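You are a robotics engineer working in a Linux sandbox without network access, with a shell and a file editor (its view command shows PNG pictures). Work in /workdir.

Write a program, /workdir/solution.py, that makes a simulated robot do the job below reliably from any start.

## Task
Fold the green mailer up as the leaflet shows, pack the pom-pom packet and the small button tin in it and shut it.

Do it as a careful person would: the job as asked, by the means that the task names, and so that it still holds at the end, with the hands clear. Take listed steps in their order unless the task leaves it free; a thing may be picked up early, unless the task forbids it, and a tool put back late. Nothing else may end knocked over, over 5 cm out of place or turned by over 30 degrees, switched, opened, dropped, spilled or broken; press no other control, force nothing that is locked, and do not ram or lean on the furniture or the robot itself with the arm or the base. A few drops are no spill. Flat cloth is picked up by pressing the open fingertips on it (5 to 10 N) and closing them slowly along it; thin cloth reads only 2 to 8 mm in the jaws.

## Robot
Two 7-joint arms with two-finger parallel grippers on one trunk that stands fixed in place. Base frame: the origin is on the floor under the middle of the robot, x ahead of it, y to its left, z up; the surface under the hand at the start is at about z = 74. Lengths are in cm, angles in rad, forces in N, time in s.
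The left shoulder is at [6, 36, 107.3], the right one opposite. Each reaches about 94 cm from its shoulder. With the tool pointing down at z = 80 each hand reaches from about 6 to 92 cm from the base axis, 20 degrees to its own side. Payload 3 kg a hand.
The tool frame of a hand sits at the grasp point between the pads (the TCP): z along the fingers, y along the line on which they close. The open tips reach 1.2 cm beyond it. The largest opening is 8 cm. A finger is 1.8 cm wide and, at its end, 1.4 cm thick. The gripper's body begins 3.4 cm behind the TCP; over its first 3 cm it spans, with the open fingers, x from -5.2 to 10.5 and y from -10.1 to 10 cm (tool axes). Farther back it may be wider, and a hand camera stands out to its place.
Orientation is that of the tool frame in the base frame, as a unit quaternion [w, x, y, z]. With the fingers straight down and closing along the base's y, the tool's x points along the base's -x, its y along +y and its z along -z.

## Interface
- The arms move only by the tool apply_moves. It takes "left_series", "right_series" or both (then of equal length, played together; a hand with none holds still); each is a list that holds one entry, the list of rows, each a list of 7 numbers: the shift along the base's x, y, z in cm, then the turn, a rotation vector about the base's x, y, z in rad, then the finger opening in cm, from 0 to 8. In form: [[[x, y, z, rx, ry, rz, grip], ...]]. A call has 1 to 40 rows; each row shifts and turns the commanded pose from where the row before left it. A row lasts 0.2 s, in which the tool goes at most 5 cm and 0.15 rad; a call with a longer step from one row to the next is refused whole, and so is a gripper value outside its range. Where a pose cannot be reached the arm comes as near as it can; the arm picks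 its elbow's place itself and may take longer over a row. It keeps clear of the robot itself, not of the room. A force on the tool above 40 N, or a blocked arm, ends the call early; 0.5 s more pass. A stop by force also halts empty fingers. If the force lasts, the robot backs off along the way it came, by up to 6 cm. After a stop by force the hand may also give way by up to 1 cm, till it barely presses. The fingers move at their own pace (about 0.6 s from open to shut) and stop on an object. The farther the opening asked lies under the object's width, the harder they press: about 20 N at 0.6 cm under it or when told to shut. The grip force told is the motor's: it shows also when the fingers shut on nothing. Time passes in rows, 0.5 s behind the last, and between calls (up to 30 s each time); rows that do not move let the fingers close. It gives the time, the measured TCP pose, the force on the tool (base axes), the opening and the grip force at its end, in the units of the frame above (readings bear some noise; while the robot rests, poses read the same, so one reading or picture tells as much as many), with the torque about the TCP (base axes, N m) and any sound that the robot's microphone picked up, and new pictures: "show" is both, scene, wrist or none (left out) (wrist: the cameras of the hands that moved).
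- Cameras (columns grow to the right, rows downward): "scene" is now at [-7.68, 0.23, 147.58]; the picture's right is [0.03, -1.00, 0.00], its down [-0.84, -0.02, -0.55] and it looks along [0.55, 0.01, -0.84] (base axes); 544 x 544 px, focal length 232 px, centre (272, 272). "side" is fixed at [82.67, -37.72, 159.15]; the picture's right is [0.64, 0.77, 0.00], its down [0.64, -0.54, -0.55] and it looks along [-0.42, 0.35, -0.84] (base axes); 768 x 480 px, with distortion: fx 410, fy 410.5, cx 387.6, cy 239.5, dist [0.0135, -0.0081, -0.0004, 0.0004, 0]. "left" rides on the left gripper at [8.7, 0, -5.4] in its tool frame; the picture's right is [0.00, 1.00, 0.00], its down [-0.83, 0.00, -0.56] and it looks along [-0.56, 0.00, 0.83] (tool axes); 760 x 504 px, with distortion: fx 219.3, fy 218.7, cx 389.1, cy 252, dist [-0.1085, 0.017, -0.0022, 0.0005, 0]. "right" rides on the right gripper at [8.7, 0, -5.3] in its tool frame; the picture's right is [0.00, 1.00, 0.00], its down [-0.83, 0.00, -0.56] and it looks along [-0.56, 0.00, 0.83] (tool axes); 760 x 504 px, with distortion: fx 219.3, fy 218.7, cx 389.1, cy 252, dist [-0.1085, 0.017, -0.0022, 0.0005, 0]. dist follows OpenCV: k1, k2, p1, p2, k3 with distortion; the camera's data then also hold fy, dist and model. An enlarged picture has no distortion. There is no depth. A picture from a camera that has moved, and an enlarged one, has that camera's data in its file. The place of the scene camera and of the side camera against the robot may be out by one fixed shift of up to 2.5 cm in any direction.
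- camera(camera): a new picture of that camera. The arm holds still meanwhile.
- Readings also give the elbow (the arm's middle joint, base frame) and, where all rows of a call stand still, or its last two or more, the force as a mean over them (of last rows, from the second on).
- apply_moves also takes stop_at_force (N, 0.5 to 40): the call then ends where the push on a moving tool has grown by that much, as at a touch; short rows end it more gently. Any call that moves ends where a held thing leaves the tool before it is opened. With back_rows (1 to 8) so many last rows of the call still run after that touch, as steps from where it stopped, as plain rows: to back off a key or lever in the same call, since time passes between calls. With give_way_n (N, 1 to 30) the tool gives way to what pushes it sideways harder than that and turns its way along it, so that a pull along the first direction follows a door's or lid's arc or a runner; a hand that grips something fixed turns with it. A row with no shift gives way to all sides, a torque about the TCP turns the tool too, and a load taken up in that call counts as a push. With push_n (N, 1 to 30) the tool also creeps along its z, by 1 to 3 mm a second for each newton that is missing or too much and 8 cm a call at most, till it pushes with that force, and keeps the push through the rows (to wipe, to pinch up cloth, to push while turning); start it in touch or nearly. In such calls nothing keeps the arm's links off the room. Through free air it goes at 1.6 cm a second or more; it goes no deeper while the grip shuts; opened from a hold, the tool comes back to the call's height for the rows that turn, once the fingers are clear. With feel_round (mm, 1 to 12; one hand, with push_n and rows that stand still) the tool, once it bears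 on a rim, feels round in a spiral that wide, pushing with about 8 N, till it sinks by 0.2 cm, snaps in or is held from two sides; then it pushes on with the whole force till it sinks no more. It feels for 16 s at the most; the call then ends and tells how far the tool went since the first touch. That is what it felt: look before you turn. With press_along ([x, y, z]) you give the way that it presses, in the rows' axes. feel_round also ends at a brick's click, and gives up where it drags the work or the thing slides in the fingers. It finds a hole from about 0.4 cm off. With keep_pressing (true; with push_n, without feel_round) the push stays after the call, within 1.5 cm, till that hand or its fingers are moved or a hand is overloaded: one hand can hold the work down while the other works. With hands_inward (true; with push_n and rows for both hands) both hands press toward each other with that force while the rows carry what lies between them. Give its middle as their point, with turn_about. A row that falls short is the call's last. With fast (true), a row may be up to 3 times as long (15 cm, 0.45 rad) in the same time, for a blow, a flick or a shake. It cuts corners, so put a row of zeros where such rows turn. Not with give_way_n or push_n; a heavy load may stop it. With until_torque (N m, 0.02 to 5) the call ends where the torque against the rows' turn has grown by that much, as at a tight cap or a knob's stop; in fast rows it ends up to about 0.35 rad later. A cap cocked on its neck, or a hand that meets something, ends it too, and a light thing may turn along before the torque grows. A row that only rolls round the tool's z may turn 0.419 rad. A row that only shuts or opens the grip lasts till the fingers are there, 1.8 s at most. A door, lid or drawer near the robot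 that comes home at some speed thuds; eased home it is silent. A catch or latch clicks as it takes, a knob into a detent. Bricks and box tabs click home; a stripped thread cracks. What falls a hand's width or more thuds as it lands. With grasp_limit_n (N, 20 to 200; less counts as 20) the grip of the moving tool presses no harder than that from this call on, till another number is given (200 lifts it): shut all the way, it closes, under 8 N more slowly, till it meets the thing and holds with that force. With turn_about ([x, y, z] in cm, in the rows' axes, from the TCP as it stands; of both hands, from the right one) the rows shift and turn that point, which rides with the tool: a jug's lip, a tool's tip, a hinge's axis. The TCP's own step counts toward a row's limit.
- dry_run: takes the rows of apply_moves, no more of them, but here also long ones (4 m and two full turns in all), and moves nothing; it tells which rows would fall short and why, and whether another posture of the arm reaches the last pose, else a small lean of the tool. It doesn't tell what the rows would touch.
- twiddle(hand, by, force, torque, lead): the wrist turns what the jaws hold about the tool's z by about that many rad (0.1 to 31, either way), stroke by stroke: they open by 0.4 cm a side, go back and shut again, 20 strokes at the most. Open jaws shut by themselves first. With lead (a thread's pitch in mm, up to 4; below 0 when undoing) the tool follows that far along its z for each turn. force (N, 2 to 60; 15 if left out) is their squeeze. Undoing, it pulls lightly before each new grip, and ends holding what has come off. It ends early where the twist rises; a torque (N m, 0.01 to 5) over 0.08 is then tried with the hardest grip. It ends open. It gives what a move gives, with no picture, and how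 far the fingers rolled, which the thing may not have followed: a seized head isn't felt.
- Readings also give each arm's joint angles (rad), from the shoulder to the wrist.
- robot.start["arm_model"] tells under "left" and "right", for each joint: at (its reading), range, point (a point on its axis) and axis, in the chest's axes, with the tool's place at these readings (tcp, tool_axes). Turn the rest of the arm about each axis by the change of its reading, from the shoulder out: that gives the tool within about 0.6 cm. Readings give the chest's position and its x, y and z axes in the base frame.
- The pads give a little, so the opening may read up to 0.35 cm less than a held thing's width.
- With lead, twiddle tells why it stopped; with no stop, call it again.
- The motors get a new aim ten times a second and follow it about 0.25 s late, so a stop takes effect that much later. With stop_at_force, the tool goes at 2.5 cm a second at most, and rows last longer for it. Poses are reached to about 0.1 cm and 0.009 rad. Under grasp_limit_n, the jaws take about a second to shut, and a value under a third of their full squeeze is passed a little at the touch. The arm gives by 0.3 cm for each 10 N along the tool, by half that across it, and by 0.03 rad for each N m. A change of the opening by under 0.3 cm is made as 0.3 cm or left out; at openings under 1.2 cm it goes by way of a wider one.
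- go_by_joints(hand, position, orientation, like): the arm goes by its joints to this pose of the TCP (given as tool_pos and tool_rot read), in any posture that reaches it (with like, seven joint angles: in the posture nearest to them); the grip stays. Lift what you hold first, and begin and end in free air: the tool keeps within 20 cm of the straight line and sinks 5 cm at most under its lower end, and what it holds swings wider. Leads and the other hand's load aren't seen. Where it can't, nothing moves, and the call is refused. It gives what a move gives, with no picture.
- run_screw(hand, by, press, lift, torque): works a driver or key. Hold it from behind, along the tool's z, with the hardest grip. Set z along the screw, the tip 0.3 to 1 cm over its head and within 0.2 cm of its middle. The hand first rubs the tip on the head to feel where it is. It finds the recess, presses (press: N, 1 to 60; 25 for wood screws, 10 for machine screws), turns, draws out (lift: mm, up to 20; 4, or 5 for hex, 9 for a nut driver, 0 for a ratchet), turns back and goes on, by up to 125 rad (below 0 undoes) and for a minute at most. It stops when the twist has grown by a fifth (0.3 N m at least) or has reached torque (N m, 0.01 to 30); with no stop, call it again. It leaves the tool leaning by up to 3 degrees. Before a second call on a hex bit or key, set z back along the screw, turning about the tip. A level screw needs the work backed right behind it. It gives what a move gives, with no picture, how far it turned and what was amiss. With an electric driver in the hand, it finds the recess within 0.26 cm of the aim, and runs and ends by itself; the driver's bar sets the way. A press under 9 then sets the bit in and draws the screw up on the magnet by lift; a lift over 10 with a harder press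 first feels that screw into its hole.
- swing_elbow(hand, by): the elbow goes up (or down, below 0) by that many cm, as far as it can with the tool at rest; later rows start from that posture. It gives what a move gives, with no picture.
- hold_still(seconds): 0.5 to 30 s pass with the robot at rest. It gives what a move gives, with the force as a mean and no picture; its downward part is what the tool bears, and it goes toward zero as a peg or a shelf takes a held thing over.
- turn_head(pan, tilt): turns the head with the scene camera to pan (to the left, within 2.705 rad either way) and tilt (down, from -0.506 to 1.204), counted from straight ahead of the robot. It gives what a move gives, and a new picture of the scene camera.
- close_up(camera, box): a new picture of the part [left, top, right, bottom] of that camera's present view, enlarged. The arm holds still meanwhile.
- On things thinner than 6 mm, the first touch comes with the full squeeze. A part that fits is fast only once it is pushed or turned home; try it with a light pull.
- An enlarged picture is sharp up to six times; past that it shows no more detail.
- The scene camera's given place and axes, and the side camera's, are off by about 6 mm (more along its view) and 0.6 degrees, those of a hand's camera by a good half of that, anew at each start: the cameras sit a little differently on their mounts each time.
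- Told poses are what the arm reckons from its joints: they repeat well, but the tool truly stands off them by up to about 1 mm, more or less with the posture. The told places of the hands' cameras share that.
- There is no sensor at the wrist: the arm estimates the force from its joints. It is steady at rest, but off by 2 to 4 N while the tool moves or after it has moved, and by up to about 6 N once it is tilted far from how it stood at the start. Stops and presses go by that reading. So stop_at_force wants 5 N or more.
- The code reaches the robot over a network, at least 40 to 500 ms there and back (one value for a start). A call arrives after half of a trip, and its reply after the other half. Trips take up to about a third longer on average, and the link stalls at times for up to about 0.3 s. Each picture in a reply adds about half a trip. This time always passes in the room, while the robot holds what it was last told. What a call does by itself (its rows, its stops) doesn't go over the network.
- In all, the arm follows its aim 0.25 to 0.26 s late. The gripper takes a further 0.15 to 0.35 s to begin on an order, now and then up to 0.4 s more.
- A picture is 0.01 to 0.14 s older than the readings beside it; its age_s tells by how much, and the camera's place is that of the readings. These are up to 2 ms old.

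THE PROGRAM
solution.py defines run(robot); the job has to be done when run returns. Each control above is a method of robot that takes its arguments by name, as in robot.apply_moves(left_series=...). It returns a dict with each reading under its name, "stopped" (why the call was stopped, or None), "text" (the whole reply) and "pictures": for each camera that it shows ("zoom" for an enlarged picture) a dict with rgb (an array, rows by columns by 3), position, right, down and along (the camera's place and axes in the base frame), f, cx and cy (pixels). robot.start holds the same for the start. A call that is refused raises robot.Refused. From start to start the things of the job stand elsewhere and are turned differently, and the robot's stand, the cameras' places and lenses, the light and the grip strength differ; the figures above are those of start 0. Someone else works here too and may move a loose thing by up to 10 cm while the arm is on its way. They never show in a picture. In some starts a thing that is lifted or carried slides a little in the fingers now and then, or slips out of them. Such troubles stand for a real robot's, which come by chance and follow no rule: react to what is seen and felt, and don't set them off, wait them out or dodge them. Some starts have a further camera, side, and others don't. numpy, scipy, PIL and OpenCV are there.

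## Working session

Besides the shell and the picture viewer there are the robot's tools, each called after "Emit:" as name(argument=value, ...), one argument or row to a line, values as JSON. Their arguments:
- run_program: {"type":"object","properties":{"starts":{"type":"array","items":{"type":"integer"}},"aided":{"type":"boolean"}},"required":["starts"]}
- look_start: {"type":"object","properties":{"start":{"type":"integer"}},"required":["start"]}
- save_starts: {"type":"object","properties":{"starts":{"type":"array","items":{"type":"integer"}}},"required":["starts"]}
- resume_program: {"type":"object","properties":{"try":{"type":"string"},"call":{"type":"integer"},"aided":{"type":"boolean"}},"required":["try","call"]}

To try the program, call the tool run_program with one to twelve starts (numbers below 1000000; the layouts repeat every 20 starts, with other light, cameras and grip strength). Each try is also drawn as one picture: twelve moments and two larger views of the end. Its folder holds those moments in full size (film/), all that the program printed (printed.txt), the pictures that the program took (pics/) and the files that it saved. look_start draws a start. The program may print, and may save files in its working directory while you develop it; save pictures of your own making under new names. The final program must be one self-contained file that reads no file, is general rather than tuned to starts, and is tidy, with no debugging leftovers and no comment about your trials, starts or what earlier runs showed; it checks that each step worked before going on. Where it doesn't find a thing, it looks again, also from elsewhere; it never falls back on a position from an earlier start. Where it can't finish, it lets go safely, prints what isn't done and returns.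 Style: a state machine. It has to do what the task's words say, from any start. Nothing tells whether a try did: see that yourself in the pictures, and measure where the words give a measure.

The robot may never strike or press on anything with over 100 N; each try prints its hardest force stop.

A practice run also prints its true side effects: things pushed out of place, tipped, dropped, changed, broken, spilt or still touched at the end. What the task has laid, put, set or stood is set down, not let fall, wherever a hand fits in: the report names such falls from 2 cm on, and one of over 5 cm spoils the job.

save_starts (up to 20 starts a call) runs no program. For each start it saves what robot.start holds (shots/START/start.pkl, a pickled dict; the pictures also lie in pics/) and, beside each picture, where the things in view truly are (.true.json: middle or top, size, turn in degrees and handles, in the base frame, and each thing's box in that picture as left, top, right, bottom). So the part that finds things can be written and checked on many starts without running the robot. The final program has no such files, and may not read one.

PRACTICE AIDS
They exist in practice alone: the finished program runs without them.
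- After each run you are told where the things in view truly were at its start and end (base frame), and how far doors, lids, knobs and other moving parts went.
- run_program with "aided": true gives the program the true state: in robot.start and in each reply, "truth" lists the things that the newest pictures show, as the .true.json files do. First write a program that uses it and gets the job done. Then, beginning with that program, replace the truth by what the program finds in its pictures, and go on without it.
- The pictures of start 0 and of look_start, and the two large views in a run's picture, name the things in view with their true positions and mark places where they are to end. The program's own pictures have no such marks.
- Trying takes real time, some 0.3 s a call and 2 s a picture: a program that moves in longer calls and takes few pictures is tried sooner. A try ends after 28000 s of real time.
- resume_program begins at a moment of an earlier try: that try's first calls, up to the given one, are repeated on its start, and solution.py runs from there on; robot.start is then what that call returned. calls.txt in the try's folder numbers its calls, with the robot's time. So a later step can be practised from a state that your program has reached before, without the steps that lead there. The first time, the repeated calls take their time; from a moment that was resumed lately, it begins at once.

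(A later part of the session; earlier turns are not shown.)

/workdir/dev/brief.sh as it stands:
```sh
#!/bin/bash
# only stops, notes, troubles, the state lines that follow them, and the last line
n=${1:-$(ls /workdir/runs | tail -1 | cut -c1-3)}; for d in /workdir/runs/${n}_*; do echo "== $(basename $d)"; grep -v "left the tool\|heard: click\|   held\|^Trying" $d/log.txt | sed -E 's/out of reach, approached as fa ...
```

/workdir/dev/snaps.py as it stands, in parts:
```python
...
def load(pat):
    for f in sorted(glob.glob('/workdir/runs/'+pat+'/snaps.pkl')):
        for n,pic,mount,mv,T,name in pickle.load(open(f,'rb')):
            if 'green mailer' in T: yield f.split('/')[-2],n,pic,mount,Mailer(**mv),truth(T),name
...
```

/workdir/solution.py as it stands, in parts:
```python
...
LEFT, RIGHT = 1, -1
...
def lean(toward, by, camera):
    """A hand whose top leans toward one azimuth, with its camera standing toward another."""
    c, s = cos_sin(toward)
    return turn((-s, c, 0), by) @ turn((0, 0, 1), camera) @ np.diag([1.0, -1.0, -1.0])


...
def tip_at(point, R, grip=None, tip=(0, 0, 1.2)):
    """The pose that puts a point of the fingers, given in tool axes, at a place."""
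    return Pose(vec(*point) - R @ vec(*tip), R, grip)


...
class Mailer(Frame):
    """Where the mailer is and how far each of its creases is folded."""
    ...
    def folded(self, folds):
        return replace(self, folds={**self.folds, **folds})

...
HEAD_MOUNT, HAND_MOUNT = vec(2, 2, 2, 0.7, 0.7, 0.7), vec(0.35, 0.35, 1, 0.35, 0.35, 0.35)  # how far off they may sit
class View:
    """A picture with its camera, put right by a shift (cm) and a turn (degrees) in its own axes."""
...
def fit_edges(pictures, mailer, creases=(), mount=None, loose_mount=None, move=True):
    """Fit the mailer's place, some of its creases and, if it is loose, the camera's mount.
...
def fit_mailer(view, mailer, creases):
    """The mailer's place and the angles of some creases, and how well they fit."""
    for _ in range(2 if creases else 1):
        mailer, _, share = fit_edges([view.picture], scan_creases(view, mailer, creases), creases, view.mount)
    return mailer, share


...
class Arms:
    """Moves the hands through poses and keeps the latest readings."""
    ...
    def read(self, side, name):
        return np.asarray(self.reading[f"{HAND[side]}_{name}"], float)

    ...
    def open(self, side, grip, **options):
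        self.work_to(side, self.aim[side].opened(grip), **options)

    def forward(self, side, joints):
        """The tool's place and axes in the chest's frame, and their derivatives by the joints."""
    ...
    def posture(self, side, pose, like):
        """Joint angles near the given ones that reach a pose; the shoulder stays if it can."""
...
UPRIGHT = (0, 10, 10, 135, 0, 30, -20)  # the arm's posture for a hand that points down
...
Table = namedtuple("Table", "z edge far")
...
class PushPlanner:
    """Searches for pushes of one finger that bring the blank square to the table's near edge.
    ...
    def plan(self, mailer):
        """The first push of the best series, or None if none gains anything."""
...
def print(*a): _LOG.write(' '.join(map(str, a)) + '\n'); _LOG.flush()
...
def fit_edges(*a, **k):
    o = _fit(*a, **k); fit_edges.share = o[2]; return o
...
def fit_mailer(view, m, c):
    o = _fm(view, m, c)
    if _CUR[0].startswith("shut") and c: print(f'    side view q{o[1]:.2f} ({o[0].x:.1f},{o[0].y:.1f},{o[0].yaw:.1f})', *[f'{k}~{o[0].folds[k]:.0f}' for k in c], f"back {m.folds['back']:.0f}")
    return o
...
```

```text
truly, parts that move: green mailer right front ear turns from 90 (shut) to 0 (open) degrees: -0 at the start, -0 to -0 on the way, -0 at the end; green mailer left back ear turns from 90 (shut) to 0 (open) degrees: 0 at the start, 0 to 0 on the way, 0 at the end; green mailer right wall top turns from 90 (shut) to 0 (open) degrees: 0 at the start, 0 to 0 on the way, 0 at the end; green mailer right inner wall turns from 90 (shut) to 0 (open) degrees: 0 at the start, 0 to 0 on the way, 0 at the end; green mailer right outer wall turns from 90 (shut) to 0 (open) degrees: -0 at the start, -0 to -0 on the way, -0 at the end; green mailer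 left outer wall turns from 90 (shut) to 0 (open) degrees: -0 at the start, -0 to -0 on the way, -0 at the end; green mailer left wall top turns from 90 (shut) to 0 (open) degrees: 0 at the start, 0 to 0 on the way, 0 at the end; green mailer left inner wall turns from 90 (shut) to 0 (open) degrees: 0 at the start, 0 to 0 on the way, 0 at the end

start 64: the program ran to its end; ended at 1220 s after 575 calls; force stops 1, the hardest at 40 N; side effects: none; picture: runs/083_start64/film.png
truly, at the start (base frame, cm): green mailer middle [62.1, 2.3, 74.1], turned 54.0 degrees; pom-pom packet middle [64.1, 29.1, 74.9], turned -32.0 degrees; green mailer inside top [61.8, 2.5, 74.3], turned 54.0 degrees; small button tin middle [64.0, -24.6, 74.9], turned -9.0 degrees; green mailer right lid wing middle [54.1, 21.0, 74.1], turned to 0.0 degrees (shut 90.0, open 0.0); green mailer right back ear middle [61.8, 16.6, 74.1], turned to 0.0 degrees (shut 90.0, open 0.0); green mailer lid middle [48.0, 12.5, 74.1], turned to -0.0 degrees (shut 90.0, open 0.0); green mailer tuck flap middle [41.3, 17.3, 74.1], turned to -0.0 degrees (shut 90.0, open 0.0); green mailer left front ear middle [62.4, -12.1, 74.1], turned to -0.0 degrees (shut 90.0, open 0.0); green mailer back wall middle [55.0, 7.4, 74.1], turned to -0.0 degrees (shut 90.0, open 0.0); green mailer right outer wall middle [69.4, 12.4, 74.1], turned to -0.0 degrees (shut 90.0, open 0.0); green mailer right wall top middle [71.5, 15.2, 74.1], turned to 0.0 degrees (shut 90.0, open 0.0); green mailer left inner wall middle [50.7, -13.5, 74.1], turned to 0.0 degrees (shut 90.0, open 0.0); green mailer right inner wall middle [73.5, 18.0, 74.1], turned to 0.0 degrees (shut 90.0, open 0.0); green mailer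 left wall top middle [52.7, -10.7, 74.1], turned to 0.0 degrees (shut 90.0, open 0.0); end board middle [65.5, 50.3, 79.1], turned -90.0 degrees
truly, at the end (base frame, cm): green mailer middle [52.6, -0.1, 74.1], turned -89.0 degrees; pom-pom packet middle [52.6, 2.8, 75.2], turned 2.0 degrees; green mailer inside top [53.0, -0.1, 74.3], turned -89.0 degrees; small button tin middle [53.3, -3.0, 75.2], turned -8.0 degrees; green mailer right wall top middle [52.8, -9.1, 80.5], turned to 80.1 degrees (shut 90.0, open 0.0); green mailer left wall top middle [52.4, 8.9, 80.5], turned to 83.8 degrees (shut 90.0, open 0.0); green mailer right front ear middle [49.6, -9.2, 77.2], turned to 89.5 degrees (shut 90.0, open 0.0); green mailer right outer wall middle [52.8, -9.5, 77.3], turned to 89.6 degrees (shut 90.0, open 0.0); green mailer left outer wall middle [52.4, 9.2, 77.3], turned to 89.6 degrees (shut 90.0, open 0.0); green mailer left front ear middle [49.2, 8.8, 77.2], turned to 89.5 degrees (shut 90.0, open 0.0); green mailer right inner wall middle [52.7, -8.8, 77.5], turned to 99.1 degrees (shut 90.0, open 0.0); green mailer right lid wing middle [52.8, -8.2, 77.9], turned to 93.2 degrees (shut 90.0, open 0.0); green mailer left inner wall middle [52.4, 8.5, 77.4], turned to 95.5 degrees (shut 90.0, open 0.0); green mailer left lid wing middle [52.5, 8.0, 77.9], turned to 92.9 degrees (shut 90.0, open 0.0); green mailer left back ear middle [55.5, 9.0, 77.1], turned to 89.5 degrees (shut 90.0, open 0.0); green mailer right back ear middle [55.8, -9.1, 77.1], turned to 89.5 degrees (shut 90.0, open 0.0)
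truly, parts that move: green mailer right lid wing turns from 90 (shut) to 0 (open) degrees: 0 at the start, 0 to 159.6 on the way, 93.2 at the end; green mailer right back ear turns from 90 (shut) to 0 (open) degrees: 0 at the start, -41.6 to 158.8 on the way, 89.5 at the end; green mailer lid turns from 90 (shut) to 0 (open) degrees: -0 at the start, -39.8 to 91.2 on the way, 91.2 at the end; green mailer tuck flap turns from 90 (shut) to 0 (open) degrees: -0 at the start, -0 to 118.3 on the way, 88.4 at the end; green mailer left front ear turns from 90 (shut) to 0 (open) degrees: -0 at the start, -38 to 141.1 on the way, 89.5 at the end; green mailer back wall turns from 90 (shut) to 0 (open) degrees: -0 at the start, -0 to 151.7 on the way, 91.1 at the end; green mailer right outer wall turns from 90 (shut) to 0 (open) degrees: -0 at the start, -0 to 90.4 on the way, 89.6 at the end; green mailer right wall top turns from 90 (shut) to 0 (open) degrees: 0 at the start, -0.1 to 99.3 on the way, 80.1 at the end

start 67: the program ran to its end; ended at 1204 s after 618 calls; force stops 0; side effects: none; picture: runs/083_start67/film.png
truly, at the start (base frame, cm): green mailer middle [49.4, 13.0, 74.1], turned -161.0 degrees; pom-pom packet middle [46.5, 32.6, 74.9], turned 130.0 degrees; green mailer inside top [49.6, 12.6, 74.3], turned -161.0 degrees; small button tin middle [39.8, -18.2, 74.9], turned -161.0 degrees; green mailer tuck flap middle [57.9, -11.3, 74.1], turned to -0.0 degrees (shut 90.0, open 0.0); green mailer left lid wing middle [65.1, -0.1, 74.1], turned to 0.0 degrees (shut 90.0, open 0.0); green mailer lid middle [55.2, -3.5, 74.1], turned to -0.0 degrees (shut 90.0, open 0.0); mailer leaflet middle [84.3, 5.6, 87.3], turned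 -98.0 degrees; end board middle [50.5, 65.3, 79.1], turned -90.0 degrees; green mailer left front ear middle [57.4, 24.9, 74.1], turned to -0.0 degrees (shut 90.0, open 0.0); green mailer right lid wing middle [45.3, -7.0, 74.1], turned to 0.0 degrees (shut 90.0, open 0.0); green mailer left back ear middle [63.1, 8.6, 74.1], turned to 0.0 degrees (shut 90.0, open 0.0); green mailer back wall middle [52.3, 4.6, 74.1], turned to -0.0 degrees (shut 90.0, open 0.0); green mailer front wall middle [46.5, 21.2, 74.1], turned to 0.0 degrees (shut 90.0, open 0.0); green mailer right back ear middle [41.4, 1.0, 74.1], turned to 0.0 degrees (shut 90.0, open 0.0); green mailer left outer wall middle [61.2, 17.1, 74.1], turned to -0.0 degrees (shut 90.0, open 0.0)
truly, at the end (base frame, cm): green mailer middle [52.4, 0.1, 74.1], turned -89.0 degrees; pom-pom packet middle [52.4, 2.9, 75.2], turned -179.0 degrees; green mailer inside top [52.8, 0.1, 74.3], turned -89.0 degrees; small button tin middle [52.2, -3.0, 75.2], turned -160.0 degrees; green mailer left wall top middle [52.3, 9.1, 80.5], turned to 83.7 degrees (shut 90.0, open 0.0); green mailer right wall top middle [52.5, -9.0, 80.5], turned to 80.8 degrees (shut 90.0, open 0.0); green mailer left outer wall middle [52.3, 9.4, 77.3], turned to 89.6 degrees (shut 90.0, open 0.0); green mailer left front ear middle [49.1, 9.0, 77.2], turned to 89.5 degrees (shut 90.0, open 0.0); green mailer right front ear middle [49.3, -9.0, 77.2], turned to 89.5 degrees (shut 90.0, open 0.0); green mailer right outer wall middle [52.5, -9.3, 77.3], turned to 89.6 degrees (shut 90.0, open 0.0); green mailer left lid wing middle [52.4, 8.2, 77.9], turned to 91.4 degrees (shut 90.0, open 0.0); green mailer left inner wall middle [52.3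, 8.7, 77.4], turned to 95.6 degrees (shut 90.0, open 0.0); green mailer right inner wall middle [52.5, -8.6, 77.5], turned to 98.4 degrees (shut 90.0, open 0.0); green mailer right lid wing middle [52.6, -8.0, 77.9], turned to 92.6 degrees (shut 90.0, open 0.0); green mailer left back ear middle [55.3, 9.1, 77.1], turned to 89.5 degrees (shut 90.0, open 0.0); green mailer right back ear middle [55.6, -8.9, 77.1], turned to 89.5 degrees (shut 90.0, open 0.0)
truly, parts that move: green mailer tuck flap turns from 90 (shut) to 0 (open) degrees: -0 at the start, -0 to 120.2 on the way, 88.4 at the end; green mailer left lid wing turns from 90 (shut) to 0 (open) degrees: 0 at the start, -2.3 to 156.6 on the way, 91.4 at the end; green mailer lid turns from 90 (shut) to 0 (open) degrees: -0 at the start, -39.2 to 91.2 on the way, 91.2 at the end; green mailer left front ear turns from 90 (shut) to 0 (open) degrees: -0 at the start, -39.3 to 140.2 on the way, 89.5 at the end; green mailer right lid wing turns from 90 (shut) to 0 (open) degrees: 0 at the start, 0 to 158.9 on the way, 92.6 at the end; green mailer left back ear turns from 90 (shut) to 0 (open) degrees: 0 at the start, -42.3 to 155.6 on the way, 89.5 at the end; green mailer back wall turns from 90 (shut) to 0 (open) degrees: -0 at the start, -0 to 151.9 on the way, 91.1 at the end; green mailer front wall turns from 90 (shut) to 0 (open) degrees: 0 at the start, 0 to 149.7 on the way, 89.2 at the end

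start 68: the program ran to its end; ended at 978 s after 502 calls; force stops 0; side effects: none; picture: runs/083_start68/film.png
truly, at the start (base frame, cm): green mailer middle [52.5, 4.2, 74.1], turned -27.0 degrees; pom-pom packet middle [54.8, 38.3, 74.9], turned -125.0 degrees; green mailer inside top [52.7, 4.6, 74.3], turned -27.0 degrees; small button tin middle [45.7, -21.4, 74.9], turned 88.0 degrees; green mailer right front ear middle [58.9, -8.7, 74.1], turned to -0.0 degrees (shut 90.0, open 0.0); green mailer tuck flap middle [64.1, 27.1, 74.1], turned to -0.0 degrees (shut 90.0, open 0.0); green mailer front wall middle [48.6, -3.6, 74.1], turned to 0.0 degrees (shut 90.0, open 0.0); green mailer right outer wall middle [63.7, -1.4, 74.1], turned to -0.0 degrees (shut 90.0, open 0.0); green mailer right wall top middle [66.8, -3.0, 74.1], turned to 0.0 degrees (shut 90.0, open 0.0); green mailer right inner wall middle [69.8, -4.6, 74.1], turned to 0.0 degrees (shut 90.0, open 0.0); green mailer left lid wing middle [51.0, 24.5, 74.1], turned to 0.0 degrees (shut 90.0, open 0.0); green mailer lid middle [60.4, 19.8, 74.1], turned to -0.0 degrees (shut 90.0, open 0.0); green mailer right lid wing middle [69.8, 15.0, 74.1], turned to 0.0 degrees (shut 90.0, open 0.0); green mailer right back ear middle [66.7, 6.7, 74.1], turned to 0.0 degrees (shut 90.0, open 0.0); green mailer back wall middle [56.5, 12.1, 74.1], turned to -0.0 degrees (shut 90.0, open 0.0); green mailer left back ear middle [46.2, 17.1, 74.1], turned to 0.0 degrees (shut 90.0, open 0.0)
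truly, at the end (base frame, cm): green mailer middle [52.2, -0.5, 74.1], turned -86.0 degrees; pom-pom packet middle [52.0, 2.3, 75.2], turned -176.0 degrees; green mailer inside top [52.6, -0.5, 74.3], turned -86.0 degrees; small button tin middle [52.9, -3.4, 75.2], turned 94.0 degrees; green mailer right wall top middle [52.9, -9.5, 80.5], turned to 81.2 degrees (shut 90.0, open 0.0); green mailer left wall top middle [51.5, 8.5, 80.5], turned to 84.3 degrees (shut 90.0, open 0.0); green mailer right front ear middle [49.7, -9.8, 77.2], turned to 89.5 degrees (shut 90.0, open 0.0); green mailer right outer wall middle [52.9, -9.9, 77.3], turned to 89.6 degrees (shut 90.0, open 0.0); green mailer right inner wall middle [52.9, -9.1, 77.5], turned to 98.0 degrees (shut 90.0, open 0.0); green mailer right lid wing middle [52.9, -8.6, 77.9], turned to 91.3 degrees (shut 90.0, open 0.0); green mailer left outer wall middle [51.5, 8.8, 77.3], turned to 89.6 degrees (shut 90.0, open 0.0); green mailer left front ear middle [48.3, 8.2, 77.2], turned to 89.5 degrees (shut 90.0, open 0.0); green mailer left lid wing middle [51.7, 7.6, 77.9], turned to 91.2 degrees (shut 90.0, open 0.0); green mailer left inner wall middle [51.5, 8.1, 77.4], turned to 95.0 degrees (shut 90.0, open 0.0); green mailer left back ear middle [54.6, 8.7, 77.1], turned to 89.5 degrees (shut 90.0, open 0.0); green mailer right back ear middle [56.0, -9.3, 77.1], turned to 89.5 degrees (shut 90.0, open 0.0)
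truly, parts that move: green mailer right front ear turns from 90 (shut) to 0 (open) degrees: -0 at the start, -40.1 to 136.9 on the way, 89.5 at the end; green mailer tuck flap turns from 90 (shut) to 0 (open) degrees: -0 at the start, -0 to 112.4 on the way, 88.3 at the end; green mailer front wall turns from 90 (shut) to 0 (open) degrees: 0 at the start, 0 to 149.9 on the way, 89.3 at the end; green mailer right outer wall turns from 90 (shut) to 0 (open) degrees: -0 at the start, -0.2 to 90.4 on the way, 89.6 at the end; green mailer right wall top turns from 90 (shut) to 0 (open) degrees: 0 at the start, -0.1 to 99.1 on the way, 81.2 at the end; green mailer right inner wall turns from 90 (shut) to 0 (open) degrees: 0 at the start, 0 to 110.3 on the way, 98 at the end; green mailer left lid wing turns from 90 (shut) to 0 (open) degrees: 0 at the start, -1.4 to 156.6 on the way, 91.2 at the end; green mailer lid turns from 90 (shut) to 0 (open) degrees: -0 at the start, -40.1 to 91.3 on the way, 91.3 at the end

start 72: the program ran to its end; ended at 1070 s after 512 calls; force stops 0; side effects: none; picture: runs/083_start72/film.png
truly, at the start (base frame, cm): green mailer middle [35.2, 4.0, 74.1], turned -106.0 degrees; pom-pom packet middle [42.8, 40.3, 74.9], turned -169.0 degrees; green mailer inside top [35.6, 3.9, 74.3], turned -106.0 degrees; small button tin middle [31.2, -28.9, 74.9], turned -120.0 degrees; green mailer tuck flap middle [60.0, -2.9, 74.1], turned to -0.0 degrees (shut 90.0, open 0.0); green mailer right lid wing middle [49.2, -10.8, 74.1], turned to 0.0 degrees (shut 90.0, open 0.0); green mailer lid middle [52.0, -0.7, 74.1], turned to -0.0 degrees (shut 90.0, open 0.0); end board middle [45.5, 55.3, 79.1], turned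 -90.0 degrees; green mailer right back ear middle [40.5, -9.4, 74.1], turned to 0.0 degrees (shut 90.0, open 0.0); green mailer left inner wall middle [40.5, 22.7, 74.1], turned to 0.0 degrees (shut 90.0, open 0.0); mailer leaflet middle [79.6, 10.0, 87.3], turned -85.0 degrees; green mailer back wall middle [43.7, 1.6, 74.1], turned to -0.0 degrees (shut 90.0, open 0.0); green mailer left wall top middle [39.5, 19.4, 74.1], turned to 0.0 degrees (shut 90.0, open 0.0); locking pin middle [51.3, 63.7, 76.6], turned -90.0 degrees; green mailer left lid wing middle [54.9, 9.4, 74.1], turned to 0.0 degrees (shut 90.0, open 0.0); green mailer left back ear middle [46.7, 12.7, 74.1], turned to 0.0 degrees (shut 90.0, open 0.0)
truly, at the end (base frame, cm): green mailer middle [52.4, 0.7, 74.1], turned -87.0 degrees; pom-pom packet middle [52.3, 3.6, 75.2], turned -176.0 degrees; green mailer inside top [52.8, 0.7, 74.3], turned -87.0 degrees; small button tin middle [53.2, -2.3, 75.2], turned -116.0 degrees; green mailer left wall top middle [52.0, 9.7, 80.5], turned to 81.8 degrees (shut 90.0, open 0.0); green mailer right wall top middle [52.9, -8.3, 80.5], turned to 81.5 degrees (shut 90.0, open 0.0); green mailer left outer wall middle [52.0, 10.0, 77.3], turned to 89.6 degrees (shut 90.0, open 0.0); green mailer left front ear middle [48.8, 9.5, 77.2], turned to 89.5 degrees (shut 90.0, open 0.0); green mailer left inner wall middle [52.0, 9.3, 77.4], turned to 97.5 degrees (shut 90.0, open 0.0); green mailer left lid wing middle [52.1, 8.8, 77.9], turned to 91.8 degrees (shut 90.0, open 0.0); green mailer right front ear middle [49.7, -8.5, 77.2], turned to 89.5 degrees (shut 90.0, open 0.0); green mailer left back ear middle [55.1, 9.9, 77.1], turned to 89.5 degrees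 (shut 90.0, open 0.0); green mailer right outer wall middle [52.9, -8.6, 77.3], turned to 89.6 degrees (shut 90.0, open 0.0); green mailer right inner wall middle [52.9, -7.9, 77.5], turned to 97.8 degrees (shut 90.0, open 0.0); green mailer right lid wing middle [53.0, -7.4, 77.9], turned to 91.4 degrees (shut 90.0, open 0.0); green mailer right back ear middle [56.0, -8.1, 77.1], turned to 89.5 degrees (shut 90.0, open 0.0)
truly, parts that move: green mailer tuck flap turns from 90 (shut) to 0 (open) degrees: -0 at the start, -0 to 115.6 on the way, 88.4 at the end; green mailer right lid wing turns from 90 (shut) to 0 (open) degrees: 0 at the start, 0 to 156.5 on the way, 91.4 at the end; green mailer lid turns from 90 (shut) to 0 (open) degrees: -0 at the start, -40.5 to 91.2 on the way, 91.2 at the end; green mailer right back ear turns from 90 (shut) to 0 (open) degrees: 0 at the start, -45.8 to 158.8 on the way, 89.5 at the end; green mailer left inner wall turns from 90 (shut) to 0 (open) degrees: 0 at the start, 0 to 110.3 on the way, 97.5 at the end; green mailer back wall turns from 90 (shut) to 0 (open) degrees: -0 at the start, -0 to 152.8 on the way, 91.1 at the end; green mailer left wall top turns from 90 (shut) to 0 (open) degrees: 0 at the start, -0.2 to 99.6 on the way, 81.8 at the end; green mailer left lid wing turns from 90 (shut) to 0 (open) degrees: 0 at the start, -2.4 to 157.2 on the way, 91.8 at the end

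start 74: the program ran to its end; ended at 1157 s after 575 calls; force stops 0; side effects: none; picture: runs/083_start74/film.png
truly, at the start (base frame, cm): green mailer middle [41.5, 1.4, 74.1], turned -90.0 degrees; pom-pom packet middle [45.9, 38.7, 74.9], turned 144.0 degrees; green mailer inside top [41.9, 1.4, 74.3], turned -90.0 degrees; small button tin middle [38.8, -35.1, 74.9], turned -34.0 degrees; green mailer right lid wing middle [59.0, -9.2, 74.1], turned to 0.0 degrees (shut 90.0, open 0.0); green mailer right back ear middle [50.1, -10.1, 74.1], turned to 0.0 degrees (shut 90.0, open 0.0); mailer leaflet middle [81.6, -11.2, 87.3], turned -90.0 degrees; green mailer right inner wall middle [41.4, -18.0, 74.1], turned to 0.0 degrees (shut 90.0, open 0.0); green mailer right wall top middle [41.4, -14.6, 74.1], turned to 0.0 degrees (shut 90.0, open 0.0); green mailer right outer wall middle [41.5, -11.1, 74.1], turned to -0.0 degrees (shut 90.0, open 0.0); green mailer left inner wall middle [41.6, 20.8, 74.1], turned to 0.0 degrees (shut 90.0, open 0.0); green mailer left wall top middle [41.6, 17.4, 74.1], turned to 0.0 degrees (shut 90.0, open 0.0); green mailer left back ear middle [50.3, 12.9, 74.1], turned to 0.0 degrees (shut 90.0, open 0.0); green mailer lid middle [59.0, 1.3, 74.1], turned to -0.0 degrees (shut 90.0, open 0.0); green mailer left outer wall middle [41.6, 13.9, 74.1], turned to -0.0 degrees (shut 90.0, open 0.0); green mailer back wall middle [50.4, 1.4, 74.1], turned to -0.0 degrees (shut 90.0, open 0.0)
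truly, at the end (base frame, cm): green mailer middle [52.7, 1.1, 74.1], turned -89.0 degrees; pom-pom packet middle [52.7, 4.2, 75.2], turned -177.0 degrees; green mailer inside top [53.1, 1.1, 74.3], turned -89.0 degrees; small button tin middle [53.0, -1.8, 75.2], turned -34.0 degrees; green mailer left wall top middle [52.5, 10.1, 80.5], turned to 80.6 degrees (shut 90.0, open 0.0); green mailer right wall top middle [52.9, -8.0, 80.5], turned to 85.1 degrees (shut 90.0, open 0.0); green mailer left outer wall middle [52.5, 10.4, 77.3], turned to 89.6 degrees (shut 90.0, open 0.0); green mailer left front ear middle [49.3, 10.0, 77.2], turned to 89.5 degrees (shut 90.0, open 0.0); green mailer left inner wall middle [52.5, 9.7, 77.5], turned to 98.7 degrees (shut 90.0, open 0.0); green mailer left lid wing middle [52.6, 9.2, 77.9], turned to 92.4 degrees (shut 90.0, open 0.0); green mailer left back ear middle [55.6, 10.1, 77.1], turned to 89.5 degrees (shut 90.0, open 0.0); green mailer right front ear middle [49.7, -8.0, 77.2], turned to 89.5 degrees (shut 90.0, open 0.0); green mailer right outer wall middle [52.9, -8.3, 77.3], turned to 89.6 degrees (shut 90.0, open 0.0); green mailer right inner wall middle [52.9, -7.6, 77.4], turned to 94.3 degrees (shut 90.0, open 0.0); green mailer right lid wing middle [53.0, -7.1, 77.9], turned to 92.1 degrees (shut 90.0, open 0.0); green mailer right back ear middle [56.0, -7.9, 77.1], turned to 89.8 degrees (shut 90.0, open 0.0)
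truly, parts that move: green mailer right lid wing turns from 90 (shut) to 0 (open) degrees: 0 at the start, 0 to 157.6 on the way, 92.1 at the end; green mailer right back ear turns from 90 (shut) to 0 (open) degrees: 0 at the start, -45.6 to 160.5 on the way, 89.8 at the end; green mailer right inner wall turns from 90 (shut) to 0 (open) degrees: 0 at the start, 0 to 110.9 on the way, 94.3 at the end; green mailer right wall top turns from 90 (shut) to 0 (open) degrees: 0 at the start, -0.2 to 99.2 on the way, 85.1 at the end; green mailer right outer wall turns from 90 (shut) to 0 (open) degrees: -0 at the start, -0.4 to 90.4 on the way, 89.6 at the end; green mailer left inner wall turns from 90 (shut) to 0 (open) degrees: 0 at the start, 0 to 113.5 on the way, 98.7 at the end; green mailer left wall top turns from 90 (shut) to 0 (open) degrees: 0 at the start, -0.2 to 99.4 on the way, 80.6 at the end; green mailer left back ear turns from 90 (shut) to 0 (open) degrees: 0 at the start, -45.5 to 156.9 on the way, 89.5 at the end

start 76: the program ran to its end; ended at 1002 s after 513 calls; force stops 0; side effects: none; picture: runs/083_start76/film.png
truly, at the start (base frame, cm): green mailer middle [53.7, -4.0, 74.1], turned -144.0 degrees; pom-pom packet middle [56.2, 21.6, 74.9], turned -4.0 degrees; green mailer inside top [54.0, -4.3, 74.3], turned -144.0 degrees; small button tin middle [46.4, -27.8, 74.9], turned -144.0 degrees; green mailer right lid wing middle [55.7, -24.3, 74.1], turned to 0.0 degrees (shut 90.0, open 0.0); green mailer tuck flap middle [69.0, -24.7, 74.1], turned to -0.0 degrees (shut 90.0, open 0.0); green mailer lid middle [64.1, -18.0, 74.1], turned to -0.0 degrees (shut 90.0, open 0.0); green mailer right back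 ear middle [49.6, -17.8, 74.1], turned to 0.0 degrees (shut 90.0, open 0.0); green mailer back wall middle [59.0, -11.1, 74.1], turned to -0.0 degrees (shut 90.0, open 0.0); green mailer left lid wing middle [72.6, -11.8, 74.1], turned to 0.0 degrees (shut 90.0, open 0.0); green mailer left front ear middle [57.8, 9.8, 74.1], turned to -0.0 degrees (shut 90.0, open 0.0); green mailer front wall middle [48.5, 3.1, 74.1], turned to 0.0 degrees (shut 90.0, open 0.0); green mailer right outer wall middle [43.7, -11.4, 74.1], turned to -0.0 degrees (shut 90.0, open 0.0); green mailer left back ear middle [68.1, -4.1, 74.1], turned to 0.0 degrees (shut 90.0, open 0.0); green mailer left outer wall middle [63.8, 3.5, 74.1], turned to -0.0 degrees (shut 90.0, open 0.0); green mailer right wall top middle [40.9, -13.5, 74.1], turned to -0.0 degrees (shut 90.0, open 0.0)
truly, at the end (base frame, cm): green mailer middle [52.7, 0.1, 74.1], turned -90.0 degrees; pom-pom packet middle [53.2, 3.1, 75.2], turned -1.0 degrees; green mailer inside top [53.1, 0.1, 74.3], turned -90.0 degrees; small button tin middle [52.7, -2.9, 75.2], turned -144.0 degrees; green mailer left wall top middle [52.7, 9.1, 80.5], turned to 81.7 degrees (shut 90.0, open 0.0); green mailer right wall top middle [52.8, -8.9, 80.5], turned to 83.2 degrees (shut 90.0, open 0.0); green mailer left front ear middle [49.5, 9.1, 77.2], turned to 89.5 degrees (shut 90.0, open 0.0); green mailer left outer wall middle [52.7, 9.4, 77.3], turned to 89.6 degrees (shut 90.0, open 0.0); green mailer right front ear middle [49.6, -8.9, 77.2], turned to 89.5 degrees (shut 90.0, open 0.0); green mailer right outer wall middle [52.8, -9.3, 77.3], turned to 89.6 degrees (shut 90.0, open 0.0); green mailer left inner wall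 middle [52.7, 8.7, 77.4], turned to 97.5 degrees (shut 90.0, open 0.0); green mailer left lid wing middle [52.8, 8.2, 77.9], turned to 92.3 degrees (shut 90.0, open 0.0); green mailer right inner wall middle [52.8, -8.5, 77.4], turned to 96.1 degrees (shut 90.0, open 0.0); green mailer right lid wing middle [52.8, -8.0, 77.9], turned to 93.0 degrees (shut 90.0, open 0.0); green mailer left back ear middle [55.7, 9.1, 77.1], turned to 89.5 degrees (shut 90.0, open 0.0); green mailer right back ear middle [55.8, -8.9, 77.1], turned to 89.5 degrees (shut 90.0, open 0.0)
truly, parts that move: green mailer right lid wing turns from 90 (shut) to 0 (open) degrees: 0 at the start, -0.1 to 159.4 on the way, 93 at the end; green mailer tuck flap turns from 90 (shut) to 0 (open) degrees: -0 at the start, -0 to 116.6 on the way, 88.4 at the end; green mailer lid turns from 90 (shut) to 0 (open) degrees: -0 at the start, -39.2 to 91.2 on the way, 91.2 at the end; green mailer right back ear turns from 90 (shut) to 0 (open) degrees: 0 at the start, -39.7 to 158.7 on the way, 89.5 at the end; green mailer back wall turns from 90 (shut) to 0 (open) degrees: -0 at the start, -0 to 151.2 on the way, 91.2 at the end; green mailer left lid wing turns from 90 (shut) to 0 (open) degrees: 0 at the start, -2.7 to 158.2 on the way, 92.3 at the end; green mailer left front ear turns from 90 (shut) to 0 (open) degrees: -0 at the start, -38.6 to 139.6 on the way, 89.5 at the end; green mailer front wall turns from 90 (shut) to 0 (open) degrees: 0 at the start, 0 to 149.5 on the way, 89.2 at the end

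start 79: the program ran to its end; ended at 1110 s after 567 calls; force stops 0; side effects: none; picture: runs/083_start79/film.png
truly, at the start (base frame, cm): green mailer middle [63.3, 7.1, 74.1], turned 125.0 degrees; pom-pom packet middle [65.0, 31.4, 74.9], turned -134.0 degrees; green mailer inside top [63.0, 6.9, 74.3], turned 125.0 degrees; small button tin middle [57.2, -29.2, 74.9], turned 42.0 degrees; green mailer left lid wing middle [54.9, -11.4, 74.1], turned to 0.0 degrees (shut 90.0, open 0.0); green mailer left back ear middle [62.7, -7.2, 74.1], turned to 0.0 degrees (shut 90.0, open 0.0); green mailer lid middle [49.0, -2.8, 74.1], turned to -0.0 degrees (shut 90.0, open 0.0); green mailer tuck flap middle [42.1, -7.4, 74.1], turned to -0.0 degrees (shut 90.0, open 0.0); green mailer back wall middle [56.1, 2.1, 74.1], turned to -0.0 degrees (shut 90.0, open 0.0); green mailer left wall top middle [72.4, -6.0, 74.1], turned to 0.0 degrees (shut 90.0, open 0.0); green mailer left outer wall middle [70.4, -3.1, 74.1], turned to -0.0 degrees (shut 90.0, open 0.0); green mailer right inner wall middle [52.3, 23.1, 74.1], turned to 0.0 degrees (shut 90.0, open 0.0); green mailer right wall top middle [54.2, 20.3, 74.1], turned to 0.0 degrees (shut 90.0, open 0.0); green mailer left inner wall middle [74.3, -8.8, 74.1], turned to 0.0 degrees (shut 90.0, open 0.0); green mailer right back ear middle [49.7, 11.7, 74.1], turned to 0.0 degrees (shut 90.0, open 0.0); green mailer right outer wall middle [56.2, 17.4, 74.1], turned to -0.0 degrees (shut 90.0, open 0.0)
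truly, at the end (base frame, cm): green mailer middle [52.5, 0.2, 74.1], turned -89.0 degrees; pom-pom packet middle [52.8, 3.1, 75.2], turned 180.0 degrees; green mailer inside top [52.9, 0.2, 74.3], turned -89.0 degrees; small button tin middle [54.1, -2.9, 75.2], turned 42.0 degrees; green mailer left wall top middle [52.4, 9.2, 80.5], turned to 81.7 degrees (shut 90.0, open 0.0); green mailer right wall top middle [52.7, -8.9, 80.5], turned to 81.1 degrees (shut 90.0, open 0.0); green mailer left outer wall middle [52.4, 9.5, 77.3], turned to 89.6 degrees (shut 90.0, open 0.0); green mailer left front ear middle [49.2, 9.1, 77.2], turned to 89.5 degrees (shut 90.0, open 0.0); green mailer right front ear middle [49.5, -8.9, 77.2], turned to 89.5 degrees (shut 90.0, open 0.0); green mailer right outer wall middle [52.7, -9.2, 77.3], turned to 89.6 degrees (shut 90.0, open 0.0); green mailer left inner wall middle [52.4, 8.8, 77.4], turned to 97.5 degrees (shut 90.0, open 0.0); green mailer left lid wing middle [52.5, 8.3, 77.9], turned to 91.6 degrees (shut 90.0, open 0.0); green mailer right inner wall middle [52.7, -8.5, 77.5], turned to 98.1 degrees (shut 90.0, open 0.0); green mailer right lid wing middle [52.8, -8.0, 77.9], turned to 91.5 degrees (shut 90.0, open 0.0); green mailer left back ear middle [55.5, 9.2, 77.1], turned to 89.5 degrees (shut 90.0, open 0.0); green mailer right back ear middle [55.8, -8.8, 77.1], turned to 89.5 degrees (shut 90.0, open 0.0)
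truly, parts that move: green mailer left lid wing turns from 90 (shut) to 0 (open) degrees: 0 at the start, -2.6 to 157.1 on the way, 91.6 at the end; green mailer left back ear turns from 90 (shut) to 0 (open) degrees: 0 at the start, -41.8 to 156.5 on the way, 89.5 at the end; green mailer lid turns from 90 (shut) to 0 (open) degrees: -0 at the start, -39.2 to 91.2 on the way, 91.2 at the end; green mailer tuck flap turns from 90 (shut) to 0 (open) degrees: -0 at the start, -0 to 113.4 on the way, 88.4 at the end; green mailer back wall turns from 90 (shut) to 0 (open) degrees: -0 at the start, -0 to 151.8 on the way, 91.1 at the end; green mailer left wall top turns from 90 (shut) to 0 (open) degrees: 0 at the start, -0.2 to 99.5 on the way, 81.7 at the end; green mailer left outer wall turns from 90 (shut) to 0 (open) degrees: -0 at the start, -1.6 to 90.4 on the way, 89.6 at the end; green mailer right inner wall turns from 90 (shut) to 0 (open) degrees: 0 at the start, 0 to 110.4 on the way, 98.1 at the end
```

```bash
cd /workdir; dev/brief.sh | grep -v "side view q[01].[09]" | sed -E 's/(shut the lid.*err\([^)]*\)).*/\1/' | cut -c1-170
```

```text
== 083_start61
    side view q0.75 (52.6,0.9,2.5) lid~90 back 88
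21 [483] shut the lid t=1069 F18 e36 m24r4 (52.6,0.0,3.2) err(0.1,-0.1,0.2)
The mailer is folded, packed and shut.
== 083_start62
  !! Trouble the pom-pom packet isn't under the hand pack:1350 fetch:1342 pick:1278
16 [371] pack the pom-pom packet t=727 F3 e34 m26l4 (52.7,0.0,1.7) err(0.2,-0.1,-0.3) back=89 front=90 Lbe=90 Rbe=90 Lfe=90 Rfe=90 Lo=90 Ro=90 Lt=82 Rt=80 Li=98 Ri=99 
21 [494] shut the lid t=1008 F15 e36 m24r4 (52.4,0.2,3.3) err(0.2,-0.1,0.3)
The mailer is folded, packed and shut.
== 083_start63
  #37 NOTE left hand OOR: row 17 (row 17: joint 2, 4 at its end (1 is at the shoulder); short by 0.4 cm and 0.03 rad)
  !! Trouble the left hand can't reach square_blank:1373 push:1381 move:557 move_both:550
2 [34] square the blank to the ta t=54 F2 e34 m0l4 (49.6,15.6,46.0) err(-0.0,0.0,0.0)  
  #48 NOTE left hand OOR: row 17 (row 17: joint 2, 4 at its end (1 is at the shoulder); short by 0.4 cm and 0.03 rad)
  !! Trouble the left hand can't reach square_blank:1373 push:1381 move:557 move_both:550
2 [45] square the blank to the ta t=73 F1 e34 m0l4 (49.6,15.6,46.0) err(-0.0,0.0,0.0)  
  #59 NOTE left hand OOR: row 18 (row 18: joint 2, 4 at its end (1 is at the shoulder); short by 3.5 cm and 0.0 rad)
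  !! Trouble the left hand can't reach square_blank:1373 push:1381 move:557 move_both:550
2 [56] square the blank to the ta t=93 F3 e34 m0l2 (49.6,15.6,46.0) err(-0.0,0.0,0.0)  
  #70 NOTE left hand OOR: row 17 (row 17: joint 2, 4 at its end (1 is at the shoulder); short by 0.4 cm and 0.03 rad)
  !! Trouble the left hand can't reach square_blank:1373 push:1381 move:557 move_both:550
2 [67] square the blank to the ta t=112 F2 e34 m0l4 (49.6,15.6,46.0) err(-0.0,0.0,0.0)  
Not done: square the blank to the table's edge; make room for the hands; raise the front wall; loosen the back wall; raise the back wall; bring the mailer within easy rea
== 083_start64
  #114 STOP row 8 (left hand): LIMIT 40 N (the readings are from after the  push:1384 hover:627 move:557
2 [52] square the blank to the ta t=280 F4 e35 m24r4 (52.4,-3.0,3.7) err(0.1,-0.1,-0.3)  
    side view q0.49 (52.5,-0.1,0.7) lid~99 back 88
21 [525] shut the lid t=1219 F15 e36 m24r4 (52.8,-0.2,1.3) err(0.2,-0.1,0.3)
The mailer is folded, packed and shut.
== 083_start67
21 [568] shut the lid t=1204 F16 e37 m24r4 (52.6,-0.1,0.9) err(0.2,-0.2,-0.1)
The mailer is folded, packed and shut.
== 083_start68
    side view q0.58 (52.2,-0.3,4.4) lid~87 back 88
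21 [453] shut the lid t=978 F17 e37 m23r4 (52.3,-0.7,5.0) err(0.1,-0.2,1.0)
The mailer is folded, packed and shut.
== 083_start72
  !! Trouble the pom-pom packet isn't under the hand pack:1350 fetch:1342 pick:1278
16 [340] pack the pom-pom packet t=752 F2 e34 m26l4 (52.7,0.3,2.0) err(0.0,-0.0,-0.0) back=89 front=89 Lbe=90 Lfe=90 Rfe=90 Lo=90 Ro=90 Lt=81 Rt=81 Li=98 Ri=98 
    side view q0.68 (53.0,0.5,2.7) lid~93 back 88
21 [463] shut the lid t=1070 F15 e36 m25r4 (52.6,0.7,3.3) err(0.2,-0.0,0.3)
The mailer is folded, packed and shut.
== 083_start74
  !! Trouble the tabs didn't click lock_side:1467
15 [316] lock the left inner wall t=782 F22 e32 m21l4 (52.6,0.3,0.8) err(-0.2,-0.1,-0.2) back=89 front=90 Lbe=90 Rbe=90 Lfe=90 Rfe=90 Lo=90 Ro=90 Lt=76 Rt=80 Li=105 Ri=99
21 [527] shut the lid t=1156 F19 e36 m26l4 (52.8,1.2,1.6) err(0.1,0.1,0.6)
The mailer is folded, packed and shut.
== 083_start76
21 [464] shut the lid t=1002 F14 e37 m25r4 (53.0,-0.0,0.2) err(0.3,-0.1,0.2)
The mailer is folded, packed and shut.
== 083_start79
    side view q0.48 (53.0,-0.2,0.5) lid~86 back 88
21 [518] shut the lid t=1110 F13 e36 m25r4 (52.7,0.1,1.0) err(0.2,-0.1,-0.0)
The mailer is folded, packed and shut.
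```

```bash
cd /workdir; cat > /tmp/t63.py <<'E'
import pickle,glob,json,cv2
exec(open('/workdir/solution.py').read().split('# ======================= dev')[0])
print(open('/workdir/runs/083_start63/log.txt').readline()[-70:])
import re
m=re.search(r'edge=([\d.]+), far=([\d.]+)',open('/workdir/runs/083_start63/log.txt').read())
P=PushPlanner(Table(74.0,float(m[1]),float(m[2])),[complex(50.7,44.8),complex(57,-33.5)])
p=P.plan(Mailer(49.6,15.6,74,46)); print(np.round(p.track[0],1),np.round(p.track[-1],1),p.normal, (p.normal+60)%180+30)
st=pickle.load(open('/workdir/shots/3/start.pkl','rb'))
class R: start=st
A=Arms(R)
for z in (14,8,3.5,0):
  for y in (33,25,15,5):
    o=[]
    for x in range(24,42,2):
        pose=tip_at((x,y,74+z),lean(0,0,120))
        q=A.posture(LEFT,pose,UPRIGHT); lim=np.array(A.model['left']['range'])
        at=A.forward(LEFT,q)[0]+st['chest position']
        o.append('%d:%d,%d'%(x,np.degrees(q[1]),np.degrees(q[3])) + ('!' if np.linalg.norm(at-pose.p)>0.5 else ''))
    print(z,y,*o)
print(np.degrees(lim).round().tolist())
E
python3 /tmp/t63.py
cat > /tmp/sv2.py <<'E'
import pickle,glob,json,cv2
exec(open('/workdir/solution.py').read().split('# ======================= dev')[0])
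for d in sorted(glob.glob('/workdir/runs/083_start*')):
    if d.endswith('63'): continue
    f=sorted(glob.glob(d+'/pics/*right.png'),key=lambda p:int(p.split('/')[-1].split('_')[0]))[-1]
    pic=json.load(open(f[:-3]+'json')); pic['rgb']=cv2.imread(f)[...,::-1].copy()
    S=pickle.load(open(d+'/snaps.pkl','rb')); M=Mailer(**S[-2][3]).folded({'lid':90,'flap':90})
    import base64,zlib
    stt=pickle.loads(zlib.decompress(base64.b64decode(open(glob.glob(d+'/state_21_*')[0]).read())))
    mount=stt[2]['mounts']['right']
    v=View(pic,mount); a,q=fit_mailer(v,M,['lid'])
    b,mt,q2=fit_edges([pic],a,['lid'],mount,HAND_MOUNT)
    print(d[-2:],None if mount is None else mount.round(1),round(q,2),round(a.folds['lid']),'| loose',round(q2,2),round(b.folds['lid']),mt.round(1))
E
python3 /tmp/sv2.py
```

```text
.0,0.0)  Table(z=74.0, edge=28.09999999999995, far=77.59999999999995)

[31.2 32.7] [33. 29.] -42.221388101717196 47.778611898282804
14 33 24:-96,171! 26:-96,171! 28:-67,171! 30:-47,171! 32:-35,171! 34:-28,171! 36:-22,171! 38:-18,170 40:-14,166
14 25 24:-94,171! 26:-69,171! 28:-52,171! 30:-40,171! 32:-31,171! 34:-24,171! 36:-19,169 38:-16,166 40:-12,163
14 15 24:-53,171! 26:-40,171 28:-31,170 30:-25,168 32:-20,166 34:-16,164 36:-12,161 38:-9,159 40:-6,156
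14 5 24:-24,161 26:-19,160 28:-14,158 30:-10,157 32:-6,155 34:-3,152 36:0,150 38:1,147 40:4,145
8 33 24:-42,171! 26:-96,171! 28:-39,171! 30:-23,171! 32:-15,171! 34:-9,171! 36:-6,171! 38:-3,169 40:0,166
8 25 24:-57,171! 26:-34,171! 28:-22,171! 30:-15,171! 32:-10,171! 34:-6,171! 36:-3,170 38:-1,166 40:1,163
8 15 24:-18,171! 26:-12,171! 28:-7,171! 30:-4,170 32:-2,167 34:0,164 36:2,162 38:4,159 40:6,155
8 5 24:2,163 26:4,161 28:6,159 30:8,156 32:9,154 34:11,152 36:13,149 38:15,146 40:16,143
3.5 33 24:7,170 26:8,171 28:5,171! 30:4,171! 32:5,171! 34:6,171! 36:7,171 38:8,167 40:10,164
3.5 25 24:9,171 26:3,171! 28:1,171! 30:6,171! 32:7,171 34:8,169 36:9,167 38:10,164 40:12,161
3.5 15 24:9,169 26:10,168 28:10,166 30:11,164 32:12,162 34:13,160 36:14,158 38:16,155 40:17,152
3.5 5 24:20,156 26:20,155 28:21,153 30:21,151 32:22,150 34:23,147 36:24,145 38:25,143 40:26,140
0 33 24:-7,171! 26:9,171! 28:13,171! 30:16,171! 32:17,171! 34:17,170 36:19,162 38:18,162 40:19,161
0 25 24:30,171! 26:27,171! 28:19,161 30:19,160 32:19,160 34:19,159 36:20,159 38:20,158 40:21,156
0 15 24:22,161 26:22,159 28:22,158 30:22,157 32:22,155 34:23,154 36:23,152 38:24,150 40:25,148
0 5 24:31,151 26:31,150 28:31,148 30:31,147 32:31,145 34:31,143 36:32,141 38:33,139 40:33,137
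[[-164.0, 164.0], [-99.0, 99.0], [-164.0, 164.0], [6.0, 174.0], [-164.0, 164.0], [-33.0, 179.0], [-209.0, 119.0]]
61 None 0.75 90 | loose 1.0 88 [ 0.   0.1 -0.8  0.   0.   0. ]
62 None 1.0 88 | loose 1.0 87 [ 0.   0.1 -0.7  0.   0.   0. ]
64 None 0.49 99 | loose 0.99 103 [-0.   0.1 -1.2 -0.   0.   0. ]
67 None 1.0 102 | loose 0.99 106 [-0.   0.  -0.3  0.1  0.   0. ]
68 None 0.58 87 | loose 1.0 87 [-0.   0.1 -1.2 -0.   0.   0. ]
72 None 0.68 93 | loose 0.99 97 [ 0.   0.1 -0.8  0.  -0.  -0. ]
74 None 1.0 104 | loose 0.99 107 [-0.   0.  -0.3  0.  -0.  -0. ]
76 [ 0.2  0.1 -0.  -0.4 -0.2 -0.1] 1.0 90 | loose 1.0 87 [ 0.2  0.2 -0.5 -0.3 -0.2 -0.1]
79 None 0.48 86 | loose 1.0 87 [-0.   0.2 -1.9 -0.1  0.   0. ]
```

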